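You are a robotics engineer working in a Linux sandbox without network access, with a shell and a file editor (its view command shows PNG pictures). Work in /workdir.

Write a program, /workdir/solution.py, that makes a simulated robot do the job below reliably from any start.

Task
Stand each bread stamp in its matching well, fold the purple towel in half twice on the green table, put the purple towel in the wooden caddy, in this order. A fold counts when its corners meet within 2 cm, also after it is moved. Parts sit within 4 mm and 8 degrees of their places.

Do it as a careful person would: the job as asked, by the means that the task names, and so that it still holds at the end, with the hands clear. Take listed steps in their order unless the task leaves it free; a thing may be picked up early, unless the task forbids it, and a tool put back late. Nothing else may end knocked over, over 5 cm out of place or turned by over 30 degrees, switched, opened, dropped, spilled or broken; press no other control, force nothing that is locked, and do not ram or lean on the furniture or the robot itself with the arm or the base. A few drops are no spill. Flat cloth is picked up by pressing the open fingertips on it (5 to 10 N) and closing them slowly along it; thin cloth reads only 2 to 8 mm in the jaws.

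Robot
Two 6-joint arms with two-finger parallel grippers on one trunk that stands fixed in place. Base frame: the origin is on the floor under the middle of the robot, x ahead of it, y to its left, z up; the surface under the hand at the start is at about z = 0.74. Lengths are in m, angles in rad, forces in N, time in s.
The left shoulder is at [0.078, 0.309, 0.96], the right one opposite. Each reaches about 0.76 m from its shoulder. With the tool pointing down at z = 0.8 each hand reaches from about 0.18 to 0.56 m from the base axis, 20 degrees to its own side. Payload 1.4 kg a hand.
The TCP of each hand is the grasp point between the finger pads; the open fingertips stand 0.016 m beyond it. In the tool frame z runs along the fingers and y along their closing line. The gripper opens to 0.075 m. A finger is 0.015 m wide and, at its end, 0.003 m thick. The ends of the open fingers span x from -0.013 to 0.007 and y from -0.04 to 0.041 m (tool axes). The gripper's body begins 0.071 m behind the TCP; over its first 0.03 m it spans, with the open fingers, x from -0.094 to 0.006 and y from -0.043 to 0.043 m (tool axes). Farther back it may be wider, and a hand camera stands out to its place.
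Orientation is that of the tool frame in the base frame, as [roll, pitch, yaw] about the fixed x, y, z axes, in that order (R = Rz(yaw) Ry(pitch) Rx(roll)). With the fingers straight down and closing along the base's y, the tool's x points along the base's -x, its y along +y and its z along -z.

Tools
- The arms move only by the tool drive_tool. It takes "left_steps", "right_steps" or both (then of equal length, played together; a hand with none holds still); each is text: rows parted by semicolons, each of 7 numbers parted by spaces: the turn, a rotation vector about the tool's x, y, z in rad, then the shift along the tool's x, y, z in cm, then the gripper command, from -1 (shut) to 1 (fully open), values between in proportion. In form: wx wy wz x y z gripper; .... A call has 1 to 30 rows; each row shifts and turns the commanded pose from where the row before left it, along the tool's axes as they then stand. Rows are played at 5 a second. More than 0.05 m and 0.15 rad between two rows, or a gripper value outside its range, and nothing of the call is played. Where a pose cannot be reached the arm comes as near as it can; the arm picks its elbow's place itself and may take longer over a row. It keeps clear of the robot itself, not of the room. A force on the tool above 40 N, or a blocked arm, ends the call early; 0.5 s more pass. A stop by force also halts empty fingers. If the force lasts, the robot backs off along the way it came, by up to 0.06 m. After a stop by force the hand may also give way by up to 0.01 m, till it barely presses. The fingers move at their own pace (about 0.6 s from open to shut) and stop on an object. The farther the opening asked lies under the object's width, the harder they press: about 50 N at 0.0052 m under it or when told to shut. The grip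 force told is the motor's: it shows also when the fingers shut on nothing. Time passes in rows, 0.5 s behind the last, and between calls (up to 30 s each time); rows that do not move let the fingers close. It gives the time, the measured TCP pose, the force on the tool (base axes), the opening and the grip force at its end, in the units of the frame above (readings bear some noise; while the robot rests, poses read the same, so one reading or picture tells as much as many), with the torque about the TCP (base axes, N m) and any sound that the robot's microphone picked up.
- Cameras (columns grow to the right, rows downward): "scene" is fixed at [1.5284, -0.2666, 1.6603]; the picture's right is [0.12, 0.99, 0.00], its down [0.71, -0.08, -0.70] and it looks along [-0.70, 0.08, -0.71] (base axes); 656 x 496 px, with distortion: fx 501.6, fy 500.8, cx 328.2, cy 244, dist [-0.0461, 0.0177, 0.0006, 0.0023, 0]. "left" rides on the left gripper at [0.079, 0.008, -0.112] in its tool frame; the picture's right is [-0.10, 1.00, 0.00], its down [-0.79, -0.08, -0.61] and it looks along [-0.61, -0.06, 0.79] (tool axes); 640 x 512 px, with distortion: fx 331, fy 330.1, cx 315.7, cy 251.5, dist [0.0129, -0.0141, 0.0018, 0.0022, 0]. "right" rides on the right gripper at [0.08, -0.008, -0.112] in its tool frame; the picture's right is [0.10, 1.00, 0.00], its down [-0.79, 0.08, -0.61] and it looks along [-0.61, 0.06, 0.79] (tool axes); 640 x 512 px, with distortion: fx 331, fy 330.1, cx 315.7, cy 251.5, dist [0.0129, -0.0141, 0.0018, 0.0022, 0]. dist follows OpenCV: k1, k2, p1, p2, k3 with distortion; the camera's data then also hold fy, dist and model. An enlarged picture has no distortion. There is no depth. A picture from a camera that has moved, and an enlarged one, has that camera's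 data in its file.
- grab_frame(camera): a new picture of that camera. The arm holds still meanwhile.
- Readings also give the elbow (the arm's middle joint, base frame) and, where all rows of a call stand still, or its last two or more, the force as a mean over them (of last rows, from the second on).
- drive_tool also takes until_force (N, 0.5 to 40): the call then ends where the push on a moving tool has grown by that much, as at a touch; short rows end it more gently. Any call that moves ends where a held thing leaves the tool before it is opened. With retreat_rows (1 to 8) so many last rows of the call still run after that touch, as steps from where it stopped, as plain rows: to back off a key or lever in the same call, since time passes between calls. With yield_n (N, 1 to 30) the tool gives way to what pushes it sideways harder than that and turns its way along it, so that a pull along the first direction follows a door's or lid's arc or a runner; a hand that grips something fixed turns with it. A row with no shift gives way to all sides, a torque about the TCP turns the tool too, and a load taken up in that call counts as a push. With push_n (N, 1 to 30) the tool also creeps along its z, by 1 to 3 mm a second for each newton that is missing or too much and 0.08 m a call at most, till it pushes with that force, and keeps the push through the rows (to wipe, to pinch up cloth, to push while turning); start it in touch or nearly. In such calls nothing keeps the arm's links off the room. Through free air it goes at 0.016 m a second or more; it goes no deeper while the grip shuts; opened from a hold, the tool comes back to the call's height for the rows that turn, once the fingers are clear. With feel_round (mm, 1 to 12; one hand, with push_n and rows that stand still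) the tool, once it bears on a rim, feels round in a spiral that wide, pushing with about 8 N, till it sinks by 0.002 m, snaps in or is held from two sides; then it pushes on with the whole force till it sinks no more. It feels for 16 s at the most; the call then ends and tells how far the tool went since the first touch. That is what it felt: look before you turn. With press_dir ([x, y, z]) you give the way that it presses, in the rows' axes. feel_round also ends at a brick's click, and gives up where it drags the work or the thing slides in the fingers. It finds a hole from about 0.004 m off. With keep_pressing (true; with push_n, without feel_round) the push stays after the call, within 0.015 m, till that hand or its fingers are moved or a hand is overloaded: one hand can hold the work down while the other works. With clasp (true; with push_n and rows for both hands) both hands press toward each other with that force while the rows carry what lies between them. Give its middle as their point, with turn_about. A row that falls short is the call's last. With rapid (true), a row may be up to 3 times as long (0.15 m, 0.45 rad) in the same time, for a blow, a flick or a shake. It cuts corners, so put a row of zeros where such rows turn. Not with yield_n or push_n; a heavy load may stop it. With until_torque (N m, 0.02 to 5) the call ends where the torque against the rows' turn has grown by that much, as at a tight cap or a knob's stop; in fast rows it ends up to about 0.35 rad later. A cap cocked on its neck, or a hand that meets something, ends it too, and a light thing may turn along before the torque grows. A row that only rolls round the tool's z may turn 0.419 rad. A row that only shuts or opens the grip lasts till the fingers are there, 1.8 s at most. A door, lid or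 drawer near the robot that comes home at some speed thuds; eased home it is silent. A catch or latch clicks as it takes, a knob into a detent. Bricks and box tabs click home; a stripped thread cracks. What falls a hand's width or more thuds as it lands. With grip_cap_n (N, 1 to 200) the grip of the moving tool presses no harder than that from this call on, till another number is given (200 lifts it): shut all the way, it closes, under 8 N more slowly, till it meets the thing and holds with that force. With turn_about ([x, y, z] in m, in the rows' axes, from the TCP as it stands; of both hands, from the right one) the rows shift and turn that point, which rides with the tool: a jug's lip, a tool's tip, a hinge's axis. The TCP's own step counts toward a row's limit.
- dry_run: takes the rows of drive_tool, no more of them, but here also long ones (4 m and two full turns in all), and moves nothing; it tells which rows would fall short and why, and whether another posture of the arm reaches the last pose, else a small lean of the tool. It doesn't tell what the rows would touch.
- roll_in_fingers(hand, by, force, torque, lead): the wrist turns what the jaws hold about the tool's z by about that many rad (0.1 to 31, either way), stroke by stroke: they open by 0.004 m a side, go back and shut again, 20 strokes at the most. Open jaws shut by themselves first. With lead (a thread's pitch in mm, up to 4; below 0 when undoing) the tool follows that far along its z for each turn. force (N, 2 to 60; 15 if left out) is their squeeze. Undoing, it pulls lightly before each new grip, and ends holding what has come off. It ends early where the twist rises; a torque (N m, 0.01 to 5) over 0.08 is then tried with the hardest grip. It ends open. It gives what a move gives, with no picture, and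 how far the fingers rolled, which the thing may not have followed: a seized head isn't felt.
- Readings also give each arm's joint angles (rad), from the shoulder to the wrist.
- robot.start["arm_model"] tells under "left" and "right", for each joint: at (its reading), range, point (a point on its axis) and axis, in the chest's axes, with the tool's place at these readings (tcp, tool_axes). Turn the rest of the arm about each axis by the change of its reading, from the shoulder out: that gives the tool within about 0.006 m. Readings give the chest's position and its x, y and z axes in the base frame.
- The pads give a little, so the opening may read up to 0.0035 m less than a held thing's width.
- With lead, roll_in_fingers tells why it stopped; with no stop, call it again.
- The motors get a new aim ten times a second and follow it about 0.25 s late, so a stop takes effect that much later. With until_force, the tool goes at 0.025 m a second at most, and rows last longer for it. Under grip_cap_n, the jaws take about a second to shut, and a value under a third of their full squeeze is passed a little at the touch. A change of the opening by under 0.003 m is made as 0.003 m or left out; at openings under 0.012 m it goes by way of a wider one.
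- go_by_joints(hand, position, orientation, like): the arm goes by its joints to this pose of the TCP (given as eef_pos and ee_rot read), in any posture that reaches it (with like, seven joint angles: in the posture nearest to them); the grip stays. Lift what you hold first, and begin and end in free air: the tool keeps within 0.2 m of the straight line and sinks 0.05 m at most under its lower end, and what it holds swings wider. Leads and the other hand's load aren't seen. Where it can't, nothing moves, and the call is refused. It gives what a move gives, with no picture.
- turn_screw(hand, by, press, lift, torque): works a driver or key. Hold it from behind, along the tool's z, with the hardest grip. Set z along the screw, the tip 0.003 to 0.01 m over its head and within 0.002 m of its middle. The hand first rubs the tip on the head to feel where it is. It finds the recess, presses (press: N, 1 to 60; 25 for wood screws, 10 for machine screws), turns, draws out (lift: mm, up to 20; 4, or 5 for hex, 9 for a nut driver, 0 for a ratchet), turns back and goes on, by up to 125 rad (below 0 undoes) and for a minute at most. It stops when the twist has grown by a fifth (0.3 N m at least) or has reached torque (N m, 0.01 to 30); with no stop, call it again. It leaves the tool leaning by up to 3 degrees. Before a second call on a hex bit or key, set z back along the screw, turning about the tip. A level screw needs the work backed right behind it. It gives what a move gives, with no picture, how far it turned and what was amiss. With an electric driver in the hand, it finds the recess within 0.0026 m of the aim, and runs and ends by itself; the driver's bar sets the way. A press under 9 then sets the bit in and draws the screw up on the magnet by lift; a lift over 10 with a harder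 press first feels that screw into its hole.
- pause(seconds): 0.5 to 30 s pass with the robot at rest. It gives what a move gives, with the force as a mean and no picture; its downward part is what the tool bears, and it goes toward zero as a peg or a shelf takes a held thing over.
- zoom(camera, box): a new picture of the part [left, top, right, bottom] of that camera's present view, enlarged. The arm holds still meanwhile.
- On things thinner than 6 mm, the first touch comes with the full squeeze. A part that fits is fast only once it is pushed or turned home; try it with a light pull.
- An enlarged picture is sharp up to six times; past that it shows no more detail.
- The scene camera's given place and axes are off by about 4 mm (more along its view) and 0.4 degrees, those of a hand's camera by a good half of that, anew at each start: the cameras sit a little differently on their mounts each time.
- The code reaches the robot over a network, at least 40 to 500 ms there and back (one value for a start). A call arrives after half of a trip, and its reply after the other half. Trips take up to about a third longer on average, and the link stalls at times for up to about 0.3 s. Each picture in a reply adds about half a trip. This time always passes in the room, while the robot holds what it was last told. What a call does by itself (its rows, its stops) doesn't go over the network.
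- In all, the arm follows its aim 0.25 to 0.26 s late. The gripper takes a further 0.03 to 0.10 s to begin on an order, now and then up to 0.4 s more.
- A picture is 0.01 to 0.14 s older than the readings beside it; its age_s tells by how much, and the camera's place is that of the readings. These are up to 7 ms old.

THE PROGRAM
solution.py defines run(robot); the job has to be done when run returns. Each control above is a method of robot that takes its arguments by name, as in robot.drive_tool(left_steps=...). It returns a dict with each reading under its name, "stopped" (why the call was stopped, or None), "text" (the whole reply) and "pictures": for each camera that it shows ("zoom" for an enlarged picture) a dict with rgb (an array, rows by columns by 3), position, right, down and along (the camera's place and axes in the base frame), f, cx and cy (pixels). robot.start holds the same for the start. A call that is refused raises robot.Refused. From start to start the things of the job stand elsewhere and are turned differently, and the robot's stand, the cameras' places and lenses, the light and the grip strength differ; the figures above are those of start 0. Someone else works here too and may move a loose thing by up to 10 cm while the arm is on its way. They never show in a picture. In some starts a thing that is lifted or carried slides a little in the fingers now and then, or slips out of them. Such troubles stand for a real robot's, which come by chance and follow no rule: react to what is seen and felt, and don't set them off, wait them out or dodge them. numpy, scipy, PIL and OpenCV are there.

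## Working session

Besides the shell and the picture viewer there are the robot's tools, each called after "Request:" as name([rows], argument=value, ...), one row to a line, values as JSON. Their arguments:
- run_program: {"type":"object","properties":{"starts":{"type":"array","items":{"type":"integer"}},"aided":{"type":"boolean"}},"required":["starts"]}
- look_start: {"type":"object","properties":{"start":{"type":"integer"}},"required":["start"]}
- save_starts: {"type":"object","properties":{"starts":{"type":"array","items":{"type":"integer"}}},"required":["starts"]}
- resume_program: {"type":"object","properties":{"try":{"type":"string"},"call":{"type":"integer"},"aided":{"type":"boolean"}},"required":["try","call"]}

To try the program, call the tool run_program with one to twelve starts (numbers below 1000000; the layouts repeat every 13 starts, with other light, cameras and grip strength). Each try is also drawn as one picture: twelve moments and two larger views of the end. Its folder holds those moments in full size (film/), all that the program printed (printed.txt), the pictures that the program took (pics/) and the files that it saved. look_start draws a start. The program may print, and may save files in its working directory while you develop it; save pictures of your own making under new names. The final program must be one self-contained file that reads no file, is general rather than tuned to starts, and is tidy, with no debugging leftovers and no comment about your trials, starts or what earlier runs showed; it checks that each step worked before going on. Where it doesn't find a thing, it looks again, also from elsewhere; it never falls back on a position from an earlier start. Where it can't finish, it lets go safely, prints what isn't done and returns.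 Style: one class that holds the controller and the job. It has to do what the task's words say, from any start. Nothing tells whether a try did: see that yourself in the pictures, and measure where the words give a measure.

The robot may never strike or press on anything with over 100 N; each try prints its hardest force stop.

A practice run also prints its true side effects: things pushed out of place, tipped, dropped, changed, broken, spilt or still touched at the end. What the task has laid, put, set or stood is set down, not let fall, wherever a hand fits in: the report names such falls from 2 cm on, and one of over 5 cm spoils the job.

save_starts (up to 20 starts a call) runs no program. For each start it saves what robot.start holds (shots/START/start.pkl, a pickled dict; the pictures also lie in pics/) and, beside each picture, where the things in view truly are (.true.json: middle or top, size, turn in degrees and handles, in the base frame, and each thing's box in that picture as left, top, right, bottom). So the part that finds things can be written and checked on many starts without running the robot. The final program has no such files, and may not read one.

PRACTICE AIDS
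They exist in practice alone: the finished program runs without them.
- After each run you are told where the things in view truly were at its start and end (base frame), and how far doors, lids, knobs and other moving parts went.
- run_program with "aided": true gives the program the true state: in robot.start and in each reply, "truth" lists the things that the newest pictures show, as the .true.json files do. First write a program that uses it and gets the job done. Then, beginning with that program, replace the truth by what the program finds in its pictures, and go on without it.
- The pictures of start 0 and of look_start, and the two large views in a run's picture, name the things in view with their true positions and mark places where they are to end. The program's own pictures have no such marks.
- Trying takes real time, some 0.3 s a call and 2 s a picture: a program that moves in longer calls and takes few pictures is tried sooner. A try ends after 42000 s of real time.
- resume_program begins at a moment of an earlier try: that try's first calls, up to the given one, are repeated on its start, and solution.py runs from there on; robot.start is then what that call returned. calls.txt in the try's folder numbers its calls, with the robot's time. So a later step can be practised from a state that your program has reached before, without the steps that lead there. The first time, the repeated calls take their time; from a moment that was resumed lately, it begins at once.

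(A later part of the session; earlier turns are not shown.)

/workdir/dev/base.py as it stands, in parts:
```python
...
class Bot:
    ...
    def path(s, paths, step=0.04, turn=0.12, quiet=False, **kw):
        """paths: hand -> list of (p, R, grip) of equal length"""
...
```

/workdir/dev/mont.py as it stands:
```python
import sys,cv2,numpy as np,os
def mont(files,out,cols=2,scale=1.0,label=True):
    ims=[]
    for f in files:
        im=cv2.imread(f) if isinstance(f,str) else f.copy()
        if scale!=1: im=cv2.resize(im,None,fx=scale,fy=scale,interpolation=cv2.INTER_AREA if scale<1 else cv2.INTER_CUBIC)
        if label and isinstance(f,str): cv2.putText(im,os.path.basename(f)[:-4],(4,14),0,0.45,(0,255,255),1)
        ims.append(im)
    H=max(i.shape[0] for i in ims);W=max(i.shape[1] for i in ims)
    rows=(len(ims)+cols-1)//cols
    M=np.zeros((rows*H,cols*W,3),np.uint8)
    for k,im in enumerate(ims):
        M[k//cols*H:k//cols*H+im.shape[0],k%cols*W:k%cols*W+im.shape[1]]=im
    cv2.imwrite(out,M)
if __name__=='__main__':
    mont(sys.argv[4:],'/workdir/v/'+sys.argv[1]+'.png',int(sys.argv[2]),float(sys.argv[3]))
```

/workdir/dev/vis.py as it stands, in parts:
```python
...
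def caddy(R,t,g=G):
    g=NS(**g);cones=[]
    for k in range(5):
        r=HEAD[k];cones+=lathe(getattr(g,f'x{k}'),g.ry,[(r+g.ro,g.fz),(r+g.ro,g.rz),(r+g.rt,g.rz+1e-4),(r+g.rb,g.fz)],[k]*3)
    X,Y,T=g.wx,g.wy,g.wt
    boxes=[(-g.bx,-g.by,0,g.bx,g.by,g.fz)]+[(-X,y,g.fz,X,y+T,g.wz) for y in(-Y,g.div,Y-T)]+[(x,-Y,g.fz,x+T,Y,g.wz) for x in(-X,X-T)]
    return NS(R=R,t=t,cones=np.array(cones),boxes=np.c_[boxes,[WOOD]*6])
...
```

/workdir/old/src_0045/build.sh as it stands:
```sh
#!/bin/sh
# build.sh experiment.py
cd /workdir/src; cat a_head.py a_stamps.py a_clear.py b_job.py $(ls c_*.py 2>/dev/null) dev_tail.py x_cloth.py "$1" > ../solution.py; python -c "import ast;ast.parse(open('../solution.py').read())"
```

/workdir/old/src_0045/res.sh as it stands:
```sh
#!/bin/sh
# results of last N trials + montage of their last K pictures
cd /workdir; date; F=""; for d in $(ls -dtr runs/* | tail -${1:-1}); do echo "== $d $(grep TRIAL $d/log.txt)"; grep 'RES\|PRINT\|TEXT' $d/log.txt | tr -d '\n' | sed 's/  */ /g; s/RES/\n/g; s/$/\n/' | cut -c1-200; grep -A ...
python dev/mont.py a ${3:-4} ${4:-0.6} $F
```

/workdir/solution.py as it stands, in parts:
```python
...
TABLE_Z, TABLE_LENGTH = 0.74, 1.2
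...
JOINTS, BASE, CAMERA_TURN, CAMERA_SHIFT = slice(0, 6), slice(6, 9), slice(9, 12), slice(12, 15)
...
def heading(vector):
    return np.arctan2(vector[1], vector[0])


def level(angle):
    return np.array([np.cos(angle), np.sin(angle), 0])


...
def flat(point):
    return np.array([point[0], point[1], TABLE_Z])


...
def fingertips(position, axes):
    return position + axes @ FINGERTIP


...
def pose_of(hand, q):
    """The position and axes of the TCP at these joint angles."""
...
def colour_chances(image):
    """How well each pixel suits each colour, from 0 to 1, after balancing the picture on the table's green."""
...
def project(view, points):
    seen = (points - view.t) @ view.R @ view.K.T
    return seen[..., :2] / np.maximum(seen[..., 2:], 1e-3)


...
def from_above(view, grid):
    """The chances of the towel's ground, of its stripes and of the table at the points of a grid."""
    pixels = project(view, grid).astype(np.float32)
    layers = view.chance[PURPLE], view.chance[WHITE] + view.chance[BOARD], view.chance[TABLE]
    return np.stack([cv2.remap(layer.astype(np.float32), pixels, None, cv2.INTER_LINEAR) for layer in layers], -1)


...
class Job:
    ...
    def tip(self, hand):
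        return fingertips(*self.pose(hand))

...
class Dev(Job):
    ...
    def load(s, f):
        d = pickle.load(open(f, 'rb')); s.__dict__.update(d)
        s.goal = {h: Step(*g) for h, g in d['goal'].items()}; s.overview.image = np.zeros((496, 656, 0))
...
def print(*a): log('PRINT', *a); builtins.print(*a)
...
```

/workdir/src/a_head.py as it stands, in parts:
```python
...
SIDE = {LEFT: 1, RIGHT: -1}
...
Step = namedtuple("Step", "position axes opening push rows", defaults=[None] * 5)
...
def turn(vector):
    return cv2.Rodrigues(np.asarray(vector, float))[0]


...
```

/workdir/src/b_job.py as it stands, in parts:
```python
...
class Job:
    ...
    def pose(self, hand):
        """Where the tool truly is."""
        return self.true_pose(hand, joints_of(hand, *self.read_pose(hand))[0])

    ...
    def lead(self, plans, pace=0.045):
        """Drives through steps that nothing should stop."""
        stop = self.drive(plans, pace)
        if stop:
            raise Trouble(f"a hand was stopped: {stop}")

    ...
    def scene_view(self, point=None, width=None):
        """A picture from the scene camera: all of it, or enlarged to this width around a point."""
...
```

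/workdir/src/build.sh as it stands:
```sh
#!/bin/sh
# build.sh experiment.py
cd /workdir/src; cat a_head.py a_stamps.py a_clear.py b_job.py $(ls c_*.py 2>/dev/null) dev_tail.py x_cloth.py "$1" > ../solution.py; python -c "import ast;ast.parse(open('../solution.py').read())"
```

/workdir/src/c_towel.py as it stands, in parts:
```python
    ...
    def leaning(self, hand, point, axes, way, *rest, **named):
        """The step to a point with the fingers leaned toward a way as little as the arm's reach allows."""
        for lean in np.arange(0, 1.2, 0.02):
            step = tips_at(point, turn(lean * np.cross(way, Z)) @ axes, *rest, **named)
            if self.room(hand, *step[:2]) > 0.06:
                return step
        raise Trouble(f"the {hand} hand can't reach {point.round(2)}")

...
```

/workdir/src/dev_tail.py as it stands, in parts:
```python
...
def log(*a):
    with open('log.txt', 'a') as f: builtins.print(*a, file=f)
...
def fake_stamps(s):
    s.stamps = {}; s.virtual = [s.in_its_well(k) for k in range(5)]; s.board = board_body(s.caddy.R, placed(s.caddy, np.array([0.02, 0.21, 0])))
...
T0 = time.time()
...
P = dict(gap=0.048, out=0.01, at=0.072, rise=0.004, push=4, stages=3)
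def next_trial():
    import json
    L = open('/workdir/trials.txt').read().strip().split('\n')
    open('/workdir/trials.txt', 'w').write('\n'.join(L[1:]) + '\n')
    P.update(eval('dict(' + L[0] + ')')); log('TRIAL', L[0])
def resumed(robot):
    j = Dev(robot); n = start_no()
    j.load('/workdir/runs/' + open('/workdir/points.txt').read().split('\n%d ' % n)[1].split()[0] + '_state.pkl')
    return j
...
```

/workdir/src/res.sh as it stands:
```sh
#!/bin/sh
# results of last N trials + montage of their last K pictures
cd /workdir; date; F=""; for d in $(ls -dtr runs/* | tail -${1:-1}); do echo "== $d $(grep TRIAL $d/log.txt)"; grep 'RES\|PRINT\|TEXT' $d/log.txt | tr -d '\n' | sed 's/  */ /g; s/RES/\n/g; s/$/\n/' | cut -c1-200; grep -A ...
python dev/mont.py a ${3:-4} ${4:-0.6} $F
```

View /workdir/v/a.png

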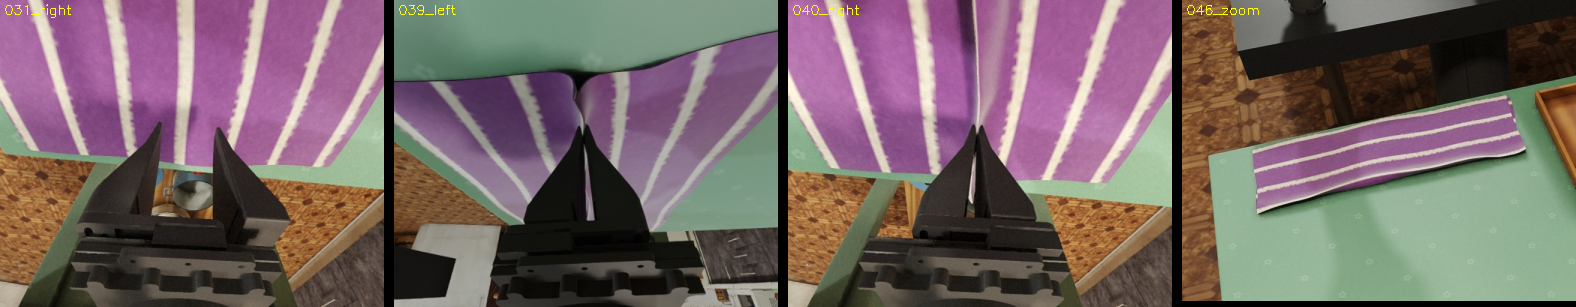

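Request:
resume_program(try="087_start1", call=19, aided=true)

```text
start 1: the program ran to its end; ended at 81 s after 15 calls; force stops 0; side effects: none; picture: runs/129_start1/film.png
truly, at the start (base frame, m): wooden caddy middle [0.47, 0.19, 0.755], turned 90.0 degrees; smallest bread stamp middle [0.485, 0.365, 0.796], turned 10.0 degrees; small bread stamp middle [0.645, 0.518, 0.755], turned 162.0 degrees; medium bread stamp middle [0.356, 0.4, 0.796], turned 90.0 degrees; large bread stamp middle [0.46, 0.422, 0.796], turned 12.0 degrees; largest bread stamp middle [0.56, 0.421, 0.796], turned -45.0 degrees; purple towel middle [0.446, -0.283, 0.741], its own corners [[0.595, -0.039, 0.741], [0.278, -0.057, 0.742], [0.301, -0.518, 0.741], [0.618, -0.5, 0.741]], 100% lying open; green table top [0.67, 0.07, 0.74], turned 90.0 degrees; wooden caddy top [0.47, 0.154, 0.748], turned 90.0 degrees; stamp board middle [0.49, 0.4, 0.745], turned 90.0 degrees
truly, at the end (base frame, m): wooden caddy middle [0.47, 0.19, 0.755], turned 90.0 degrees; smallest bread stamp middle [0.485, 0.365, 0.796], turned 10.0 degrees; small bread stamp middle [0.645, 0.518, 0.755], turned 162.0 degrees; medium bread stamp middle [0.356, 0.4, 0.796], turned 90.0 degrees; large bread stamp middle [0.46, 0.422, 0.796], turned 12.0 degrees; largest bread stamp middle [0.56, 0.421, 0.796], turned -45.0 degrees; purple towel middle [0.361, -0.223, 0.742], its own corners [[0.307, 0.012, 0.741], [0.291, 0.011, 0.742], [0.281, -0.448, 0.742], [0.292, -0.435, 0.741]], 54% lying open; green table top [0.67, 0.07, 0.74], turned 90.0 degrees; wooden caddy top [0.47, 0.154, 0.748], turned 90.0 degrees; stamp board middle [0.49, 0.4, 0.745], turned 90.0 degrees
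truly, parts that move: noodle machine crank turns from 0 (shut) to 360 (open) degrees: -0 at the start, -0 to -0 on the way, -0 at the end
```

Request:
resume_program(try="087_start1", call=19, aided=true)

```text
start 1: the program ran to its end; ended at 81 s after 15 calls; force stops 0; side effects: none; picture: runs/130_start1/film.png
truly, at the start (base frame, m): wooden caddy middle [0.47, 0.19, 0.755], turned 90.0 degrees; smallest bread stamp middle [0.485, 0.365, 0.796], turned 10.0 degrees; small bread stamp middle [0.645, 0.518, 0.755], turned 162.0 degrees; medium bread stamp middle [0.356, 0.4, 0.796], turned 90.0 degrees; large bread stamp middle [0.46, 0.422, 0.796], turned 12.0 degrees; largest bread stamp middle [0.56, 0.421, 0.796], turned -45.0 degrees; purple towel middle [0.446, -0.283, 0.741], its own corners [[0.595, -0.039, 0.741], [0.278, -0.057, 0.742], [0.301, -0.518, 0.741], [0.618, -0.5, 0.741]], 100% lying open; green table top [0.67, 0.07, 0.74], turned 90.0 degrees; wooden caddy top [0.47, 0.154, 0.748], turned 90.0 degrees; stamp board middle [0.49, 0.4, 0.745], turned 90.0 degrees
truly, at the end (base frame, m): wooden caddy middle [0.47, 0.19, 0.755], turned 90.0 degrees; smallest bread stamp middle [0.485, 0.365, 0.796], turned 10.0 degrees; small bread stamp middle [0.645, 0.518, 0.755], turned 162.0 degrees; medium bread stamp middle [0.356, 0.4, 0.796], turned 90.0 degrees; large bread stamp middle [0.46, 0.422, 0.796], turned 12.0 degrees; largest bread stamp middle [0.56, 0.421, 0.796], turned -45.0 degrees; purple towel middle [0.365, -0.225, 0.742], its own corners [[0.299, 0.014, 0.741], [0.291, 0.008, 0.744], [0.289, -0.451, 0.743], [0.287, -0.445, 0.741]], 53% lying open; green table top [0.67, 0.07, 0.74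], turned 90.0 degrees; wooden caddy top [0.47, 0.154, 0.748], turned 90.0 degrees; stamp board middle [0.49, 0.4, 0.745], turned 90.0 degrees
truly, parts that move: noodle machine crank turns from 0 (shut) to 360 (open) degrees: -0 at the start, -0 to -0 on the way, -0 at the end
```

Request:
resume_program(try="087_start1", call=19, aided=true)

```text
start 1: the program ran to its end; ended at 81 s after 15 calls; force stops 0; side effects: none; picture: runs/131_start1/film.png
truly, at the start (base frame, m): wooden caddy middle [0.47, 0.19, 0.755], turned 90.0 degrees; smallest bread stamp middle [0.485, 0.365, 0.796], turned 10.0 degrees; small bread stamp middle [0.645, 0.518, 0.755], turned 162.0 degrees; medium bread stamp middle [0.356, 0.4, 0.796], turned 90.0 degrees; large bread stamp middle [0.46, 0.422, 0.796], turned 12.0 degrees; largest bread stamp middle [0.56, 0.421, 0.796], turned -45.0 degrees; purple towel middle [0.446, -0.283, 0.741], its own corners [[0.595, -0.039, 0.741], [0.278, -0.057, 0.742], [0.301, -0.518, 0.741], [0.618, -0.5, 0.741]], 100% lying open; green table top [0.67, 0.07, 0.74], turned 90.0 degrees; wooden caddy top [0.47, 0.154, 0.748], turned 90.0 degrees; stamp board middle [0.49, 0.4, 0.745], turned 90.0 degrees
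truly, at the end (base frame, m): wooden caddy middle [0.47, 0.19, 0.755], turned 90.0 degrees; smallest bread stamp middle [0.485, 0.365, 0.796], turned 10.0 degrees; small bread stamp middle [0.645, 0.518, 0.755], turned 162.0 degrees; medium bread stamp middle [0.356, 0.4, 0.796], turned 90.0 degrees; large bread stamp middle [0.46, 0.422, 0.796], turned 12.0 degrees; largest bread stamp middle [0.56, 0.421, 0.796], turned -45.0 degrees; purple towel middle [0.365, -0.224, 0.742], its own corners [[0.32, 0.019, 0.741], [0.308, 0.013, 0.743], [0.278, -0.447, 0.743], [0.274, -0.44, 0.741]], 52% lying open; green table top [0.67, 0.07, 0.74], turned 90.0 degrees; wooden caddy top [0.47, 0.154, 0.748], turned 90.0 degrees; stamp board middle [0.49, 0.4, 0.745], turned 90.0 degrees
truly, parts that move: noodle machine crank turns from 0 (shut) to 360 (open) degrees: -0 at the start, -0 to -0 on the way, -0 at the end
```

Request:
resume_program(try="087_start1", call=19, aided=true)

```text
start 1: the program ran to its end; ended at 96 s after 21 calls; force stops 0; side effects: none; picture: runs/132_start1/film.png
truly, at the start (base frame, m): wooden caddy middle [0.47, 0.19, 0.755], turned 90.0 degrees; smallest bread stamp middle [0.485, 0.365, 0.796], turned 10.0 degrees; small bread stamp middle [0.645, 0.518, 0.755], turned 162.0 degrees; medium bread stamp middle [0.356, 0.4, 0.796], turned 90.0 degrees; large bread stamp middle [0.46, 0.422, 0.796], turned 12.0 degrees; largest bread stamp middle [0.56, 0.421, 0.796], turned -45.0 degrees; purple towel middle [0.446, -0.283, 0.741], its own corners [[0.595, -0.039, 0.741], [0.278, -0.057, 0.742], [0.301, -0.518, 0.741], [0.618, -0.5, 0.741]], 100% lying open; green table top [0.67, 0.07, 0.74],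 turned 90.0 degrees; wooden caddy top [0.47, 0.154, 0.748], turned 90.0 degrees; stamp board middle [0.49, 0.4, 0.745], turned 90.0 degrees
truly, at the end (base frame, m): wooden caddy middle [0.47, 0.19, 0.755], turned 90.0 degrees; smallest bread stamp middle [0.485, 0.365, 0.796], turned 10.0 degrees; small bread stamp middle [0.645, 0.518, 0.755], turned 162.0 degrees; medium bread stamp middle [0.356, 0.4, 0.796], turned 90.0 degrees; large bread stamp middle [0.46, 0.422, 0.796], turned 12.0 degrees; largest bread stamp middle [0.56, 0.421, 0.796], turned -45.0 degrees; purple towel middle [0.364, -0.212, 0.742], its own corners [[0.313, 0.029, 0.741], [0.304, 0.024, 0.743], [0.282, -0.436, 0.743], [0.281, -0.431, 0.741]], 52% lying open; green table top [0.67, 0.07, 0.74], turned 90.0 degrees; wooden caddy top [0.47, 0.154, 0.748], turned 90.0 degrees; stamp board middle [0.49, 0.4, 0.745], turned 90.0 degrees
truly, parts that move: noodle machine crank turns from 0 (shut) to 360 (open) degrees: -0 at the start, -0 to -0 on the way, -0 at the end
```

```bash
cd /workdir; sh src/res.sh 4 3 3 0.6 | sed 's/np.float64//g; s/\[\[0.*\]\] 1-0/1-0/' | cut -c1-230
```

```text
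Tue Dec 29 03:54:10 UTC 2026
== runs/129_start1 TRIAL d=(-3,3)

 pinch [(-5.7), (1.9)] [(-6.1), (-0.3)] [(64.1), (399.9)] [0.0021, 0.0021]TOWEL 
 #15 1-0, 2-3 [-16 -1 1] [-11 -13 1] top 0.756 open 0.54
 real 303.47549533843994
== runs/130_start1 TRIAL d=(3,-3)

 pinch [(-0.7), (-4.1)] [(-2.4), (-4.8)] [(61.5), (403.0)] [0.0021, 0.0021]TOWEL 
 #15 1-0, 2-3 [-8 -6 3] [ 2 -6 2] top 0.756 open 0.53
 real 209.39192509651184
== runs/131_start1 TRIAL d=(6,-6)

 pinch [(2.3), (-7.1)] [(-0.1), (-8.9)] [(62.6), (401.4)] [0.0021, 0.0021]TOWEL 
 #15 1-0, 2-3 [-12 -6 2] [ 4 -7 2] top 0.771 open 0.52
 real 149.50658416748047
== runs/132_start1 TRIAL d=(-6,6)
 TEXT 7 stopped in row 7 (right hand): the held thing left the tool; the commanded pose is now the measured one
 pinch [(-9.7), (4.9)] [(-13.0), (1.6)] [(59.4), (400.0)] [0.0018, 0.0021]TOWEL 
 #21 1-0, 2-3 [-9 -5 2] [ 1 -5 2] top 0.757 open 0.52
 real 376.8083293437958
```

View /workdir/v/a.png

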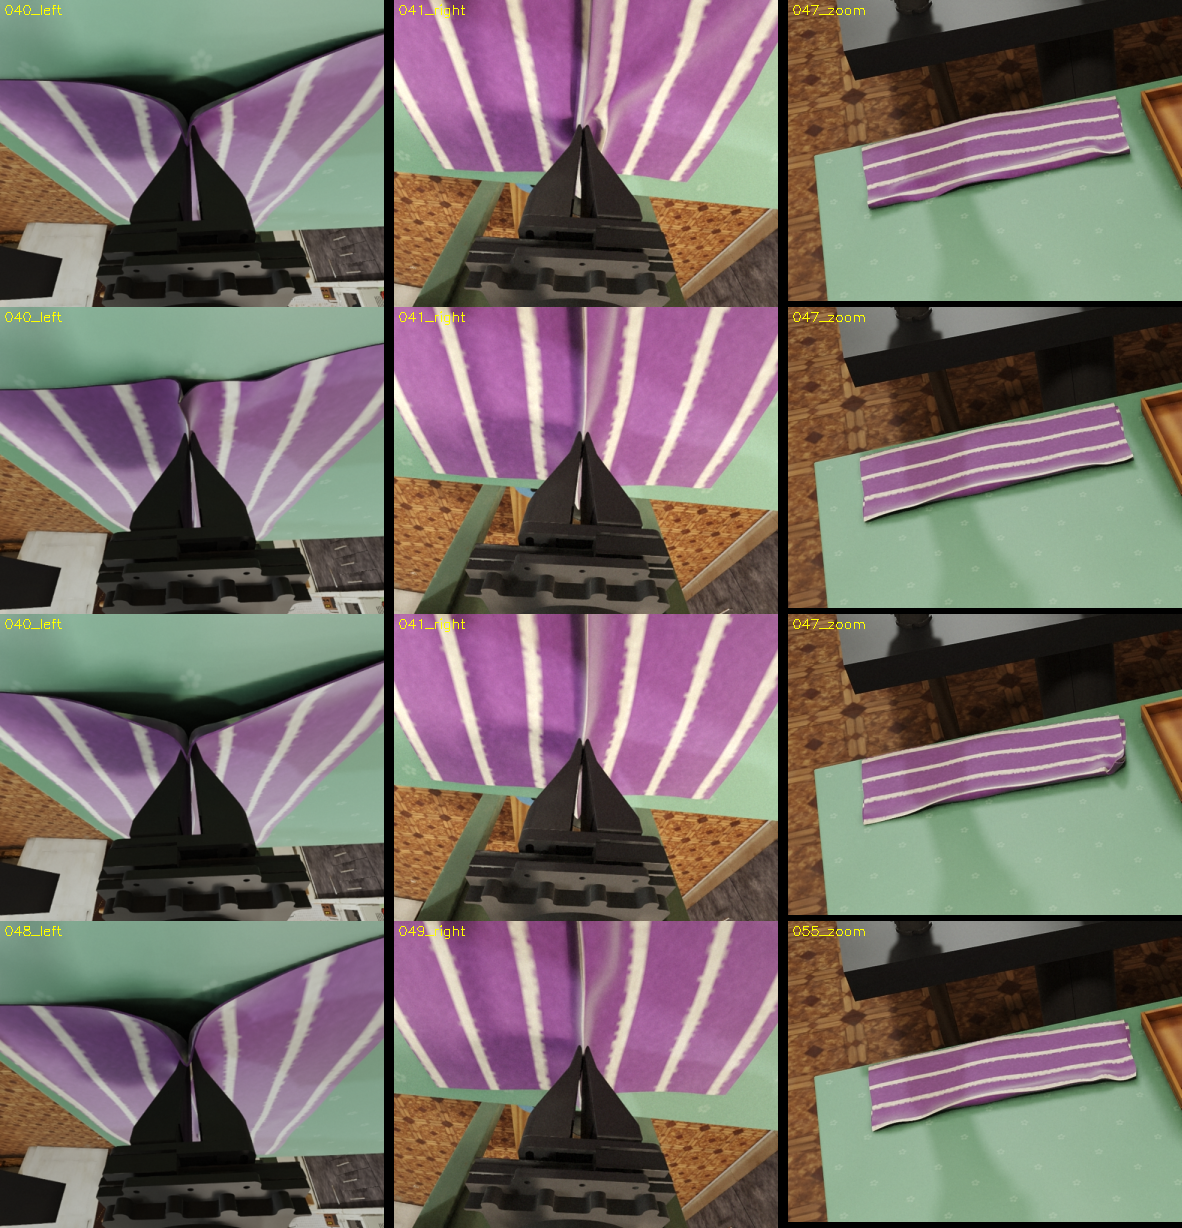

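```bash
cd /workdir; cat > dev/stripes.py <<'EOF'
import sys, pickle, glob, numpy as np, cv2
sys.path.insert(0, '/workdir')
from solution import *
np.set_printoptions(precision=1, suppress=True, linewidth=170)
tiles=[]
for r in sys.argv[1:]:
    fs = sorted(glob.glob(r + '/*_left.view') + glob.glob(r + '/*_right.view'))
    row=[]
    for f in fs[:2] + fs[-2:]:
        d = pickle.load(open(f,'rb')); v = d['view']; v.image = v.rgb.astype(np.float32); v.chance = colour_chances(v.image)
        # tool pose from the camera
        st = pickle.load(open(sorted(glob.glob(r + '/*_state.pkl'))[0], 'rb')); e = st['error'][v.hand]
        p, A = pose_of(v.hand, v.joints + e[JOINTS]); p = p + e[BASE]; tip = fingertips(p, A)
        across = level(heading(A[:, 1])); across *= np.sign(across[0]); along = np.cross(Z, across)
        u, w = np.arange(-0.19, 0.19, 0.0005), np.arange(-0.08, 0.08, 0.0005)
        G = flat(tip) + 0.001 * Z + w[:, None, None] * along + u[:, None] * across
        px = project(v, G).astype(np.float32)
        im = cv2.remap(v.rgb, px, None, cv2.INTER_LINEAR); seen = from_above(v, G)
        band = abs(w - 0.015) < 0.012
        prof = seen[band, :, 1].mean(0)
        lab = np.cumsum(np.diff(np.r_[0, prof > 0.35]) == 1) * (prof > 0.35)
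        cs = np.array([(u * prof)[lab == k].sum() / prof[lab == k].sum() for k in range(1, lab.max() + 1) if (lab == k).sum() > 4]) * 1000
        print(f[5:], 'tip h %.0f' % (1000 * (tip[2] - TABLE_Z)), cs)
        im[:, len(u) // 2] = 255, 255, 0; row.append(cv2.resize(im[::-1], None, fx=0.52, fy=0.52))
    tiles.append(np.hstack(row))
cv2.imwrite('/workdir/v/a.png', np.vstack(tiles)[..., ::-1])
EOF
python dev/stripes.py runs/128_start1 runs/129_start1 runs/130_start1 runs/131_start1 runs/132_start1
```

```text
128_start1/003_left.view tip h 31 [-111.2  -58.3   -6.4   45.5   96.4  144.4]
128_start1/004_right.view tip h 32 [-106.   -55.1   -4.7   45.4   94.3  143.3]
128_start1/010_left.view tip h 18 [-144.6  -91.1  -38.1   29.7   80.2  131.8]
128_start1/011_right.view tip h 15 [-139.6  -90.1  -40.3   -1.    27.1   75.   123.6]
129_start1/003_left.view tip h 31 [-112.   -58.9   -6.4   45.8   97.1]
129_start1/004_right.view tip h 32 [-105.9  -54.9   -4.5   45.6   94.3  143.3]
129_start1/010_left.view tip h 16 [-142.1  -88.3  -36.    29.9   79.7  131.1]
129_start1/011_right.view tip h 16 [-137.7  -87.1  -39.7   -3.3   14.3   55.2  103.7]
130_start1/003_left.view tip h 32 [-112.5  -59.7   -7.7   43.8   94.7  143.5]
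130_start1/004_right.view tip h 31 [-106.5  -55.7   -5.1   44.9   93.8  142.6]
130_start1/010_left.view tip h 14 [-143.7  -90.2  -37.7   31.2   81.7  133. ]
130_start1/011_right.view tip h 16 [-137.1  -87.9  -38.    28.1   75.7  124.3]
131_start1/003_left.view tip h 32 [-112.5  -59.7   -7.7   43.8   94.7  143.5]
131_start1/004_right.view tip h 31 [-106.5  -55.7   -5.1   44.9   93.8  142.6]
131_start1/010_left.view tip h 15 [-142.9  -89.2  -38.2   81.6  132.2]
131_start1/011_right.view tip h 15 [-136.9  -88.   -38.1   29.5   76.8  125.4]
132_start1/003_left.view tip h 32 [-111.7  -58.9   -6.9   44.8   95.7  145.7]
132_start1/004_right.view tip h 31 [-105.6  -54.8   -4.3   45.6   94.4  143.5]
132_start1/016_left.view tip h 12 [-144.9  -92.1  -39.3   30.5   82.1  133.4]
132_start1/017_right.view tip h 12 [-138.3  -88.7  -37.8   -0.8   30.    78.1  127.6]
```

View /workdir/v/a.png

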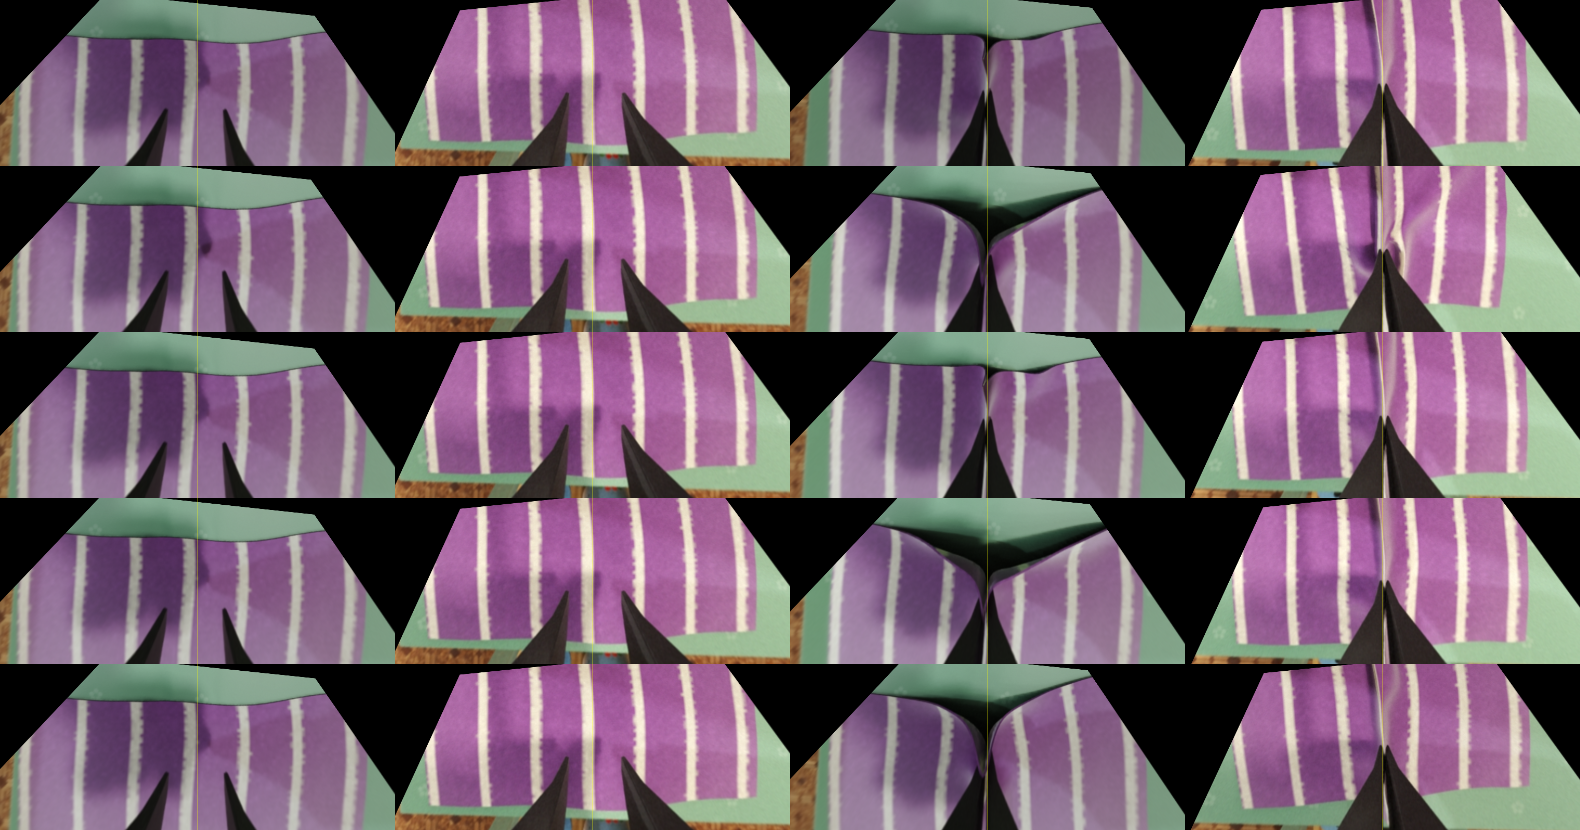

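```bash
cd /workdir; grep -n "def fold_lengthwise" -A36 src/c_towel.py | tail -22; cat > src/e83.py <<'EOF'
def fold_rest(j, towel, axes):
    edge = flat([j.table_corner[0], j.caddy.t[1] - 0.41])
    def held(hand, ahead, height, *rest, aside=0.0, pitch=0.0, **named):
        straight = turn(pitch * Y) @ turn(-heading(towel.across) * Z) @ axes[hand]
        return j.leaning(hand, edge + [ahead, SIDE[hand] * P['span'] + aside, height], straight, -Y, *rest, **named)
    def look(tag):
        j.scene_view(edge + [0.08, 0, 0.03], 0.65); C = np.array(j.robot.truth['purple towel']['own_corners'])
        log('RES', tag, *((C[[1, 2]] - C[[0, 3]]) * 1000).round().astype(int), 'tips', *[((j.tip(h) - j.off) * 1000).round().astype(int) for h in SIDE], 'C', *(C[[0, 3]] * 1000).round().astype(int), [round(np.arccos(-j.pose(h)[1][2, 2]), 2) for h in SIDE])
    return held, look, edge
def run(robot):
    j = resumed(robot); P.update(span=0.175); next_trial(); fake_stamps(j)
    towel = Record(across=level(0.056), middle=np.array([0.448, -0.28, 0.74]))
    axes = {h: j.goal[h].axes for h in SIDE}
    held, look, edge = fold_rest(j, towel, axes)
    j.lead({hand: [held(hand, towel.middle[0] - edge[0] - 0.06, 0.13), held(hand, -0.03, 0.17), Step(rows=2)] for hand in SIDE}, 0.03); look('hang')
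    j.lead({hand: [held(hand, -0.03, 0.05)] for hand in SIDE}, 0.03); look('low')
    j.lead({hand: [held(hand, 0.09, 0.035)] for hand in SIDE}, 0.02); look('half')
    j.lead({hand: [held(hand, 0.16, 0.015)] for hand in SIDE}, 0.02); look('drawn')
    j.lead({hand: [held(hand, 0.172, 0.012, 0.024, rows=2), held(hand, 0.19, 0.012, rows=2), held(hand, 0.18, 0.065)] for hand in SIDE}, 0.02); look('free')
    log('RES real', time.time() - T0)
EOF
cat runs/128_start1/calls.txt | tail -12; ls runs/128_start1/*_state.pkl; sed -i 's#^1 087_start1/020#1 128_start1/009#' points.txt; echo "span=0.175" > trials.txt; sh src/build.sh e83.py
```

```text
181-        self.check_hold(*SIDE)
182-        self.peek_both(spots)
183-        edge = flat([self.table_corner[0], self.caddy.t[1] - 0.41])
184-
185-        def held(hand, ahead, height, *rest, **named):
186-            straight = turn(-heading(towel.across) * Z) @ axes[hand]
187-            return self.leaning(hand, edge + [ahead, SIDE[hand] * HALF_SPAN, height], straight, -Y, *rest, **named)
188-
189-        self.lead({hand: [held(hand, towel.middle[0] - edge[0] - 0.06, 0.13), held(hand, -0.03, 0.17), held(hand, -0.03, 0.05)] for hand in SIDE}, 0.03)
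190-        self.check_hold(*SIDE)
191-        self.note(w=[self.width(hand) for hand in SIDE], grip=[self.reading[hand + '_grip_force'] for hand in SIDE])
192-        self.lead({hand: [held(hand, 0.09, 0.035), held(hand, 0.16, 0.015), held(hand, 0.172, 0.012, 0.024, rows=2),
193-                          held(hand, 0.19, 0.012, rows=2), held(hand, 0.18, 0.065)] for hand in SIDE}, 0.02)
194-        self.park(*SIDE)
195-        self.find_strip()
196-
197-    def see_hem(self, hand, cloth, rough, inward, inset):
198-        """Points on the hem that is roughly here, inset from its open side, on that side and on the table's edge, as a hand sees them."""
199-        edge, open_side = rough - (rough - self.table_corner) @ inward * inward, SIDE[hand] * cloth.across
200-        point = edge + 0.035 * inward + 0.02 * open_side
201-        view = self.look_at(hand, point, 0.28, swerve=angle_between(point - shoulder(hand), np.cross(inward, Z)))
202-        side = border_of(towel_points(view, rough), rough + 0.04 * cloth.along, open_side)
23 53.3 s grab_frame
24 55.3 s drive_tool
25 57.3 s drive_tool
26 60.9 s drive_tool
27 63.4 s drive_tool
28 65.1 s drive_tool
29 65.6 s grab_frame
30 66.4 s grab_frame
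31 70.8 s drive_tool
32 75.5 s drive_tool
33 80.2 s drive_tool
34 80.7 s zoom
runs/128_start1/002_state.pkl
runs/128_start1/005_state.pkl
runs/128_start1/006_state.pkl
runs/128_start1/007_state.pkl
runs/128_start1/008_state.pkl
runs/128_start1/009_state.pkl
runs/128_start1/012_state.pkl
runs/128_start1/013_state.pkl
runs/128_start1/014_state.pkl
runs/128_start1/015_state.pkl
```

```bash
cd /workdir; ls; ls src; cat trials.txt; cat points.txt; ls runs | tail -8; wc -l src/*.py | tail -30
```

```text
dev
log.txt
old
pics
points.txt
runs
shots
solution.py
src
start0
trials.txt
v
a_clear.py
a_head.py
a_stamps.py
b_job.py
build.sh
c_a_stamps.py
c_b_stamps.py
c_towel.py
cl.sh
dev_tail.py
e66.py
e80.py
e81.py
e82.py
e83.py
f.sh
l.sh
last.sh
release.py
res.sh
st.sh
x_cloth.py
span=0.175

9 111_start9/021
1 128_start1/009
6 092_start6/035
1004 117_start1004/173
13 116_start13/172
125_start1004
126_start13
127_start13
128_start1
129_start1
130_start1
131_start1
132_start1
    47 src/a_clear.py
   535 src/a_head.py
    97 src/a_stamps.py
   217 src/b_job.py
   105 src/c_a_stamps.py
   241 src/c_b_stamps.py
   376 src/c_towel.py
   136 src/dev_tail.py
     5 src/e66.py
     2 src/e80.py
    10 src/e81.py
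     3 src/e82.py
    20 src/e83.py
    10 src/release.py
     0 src/x_cloth.py
  1804 total
```

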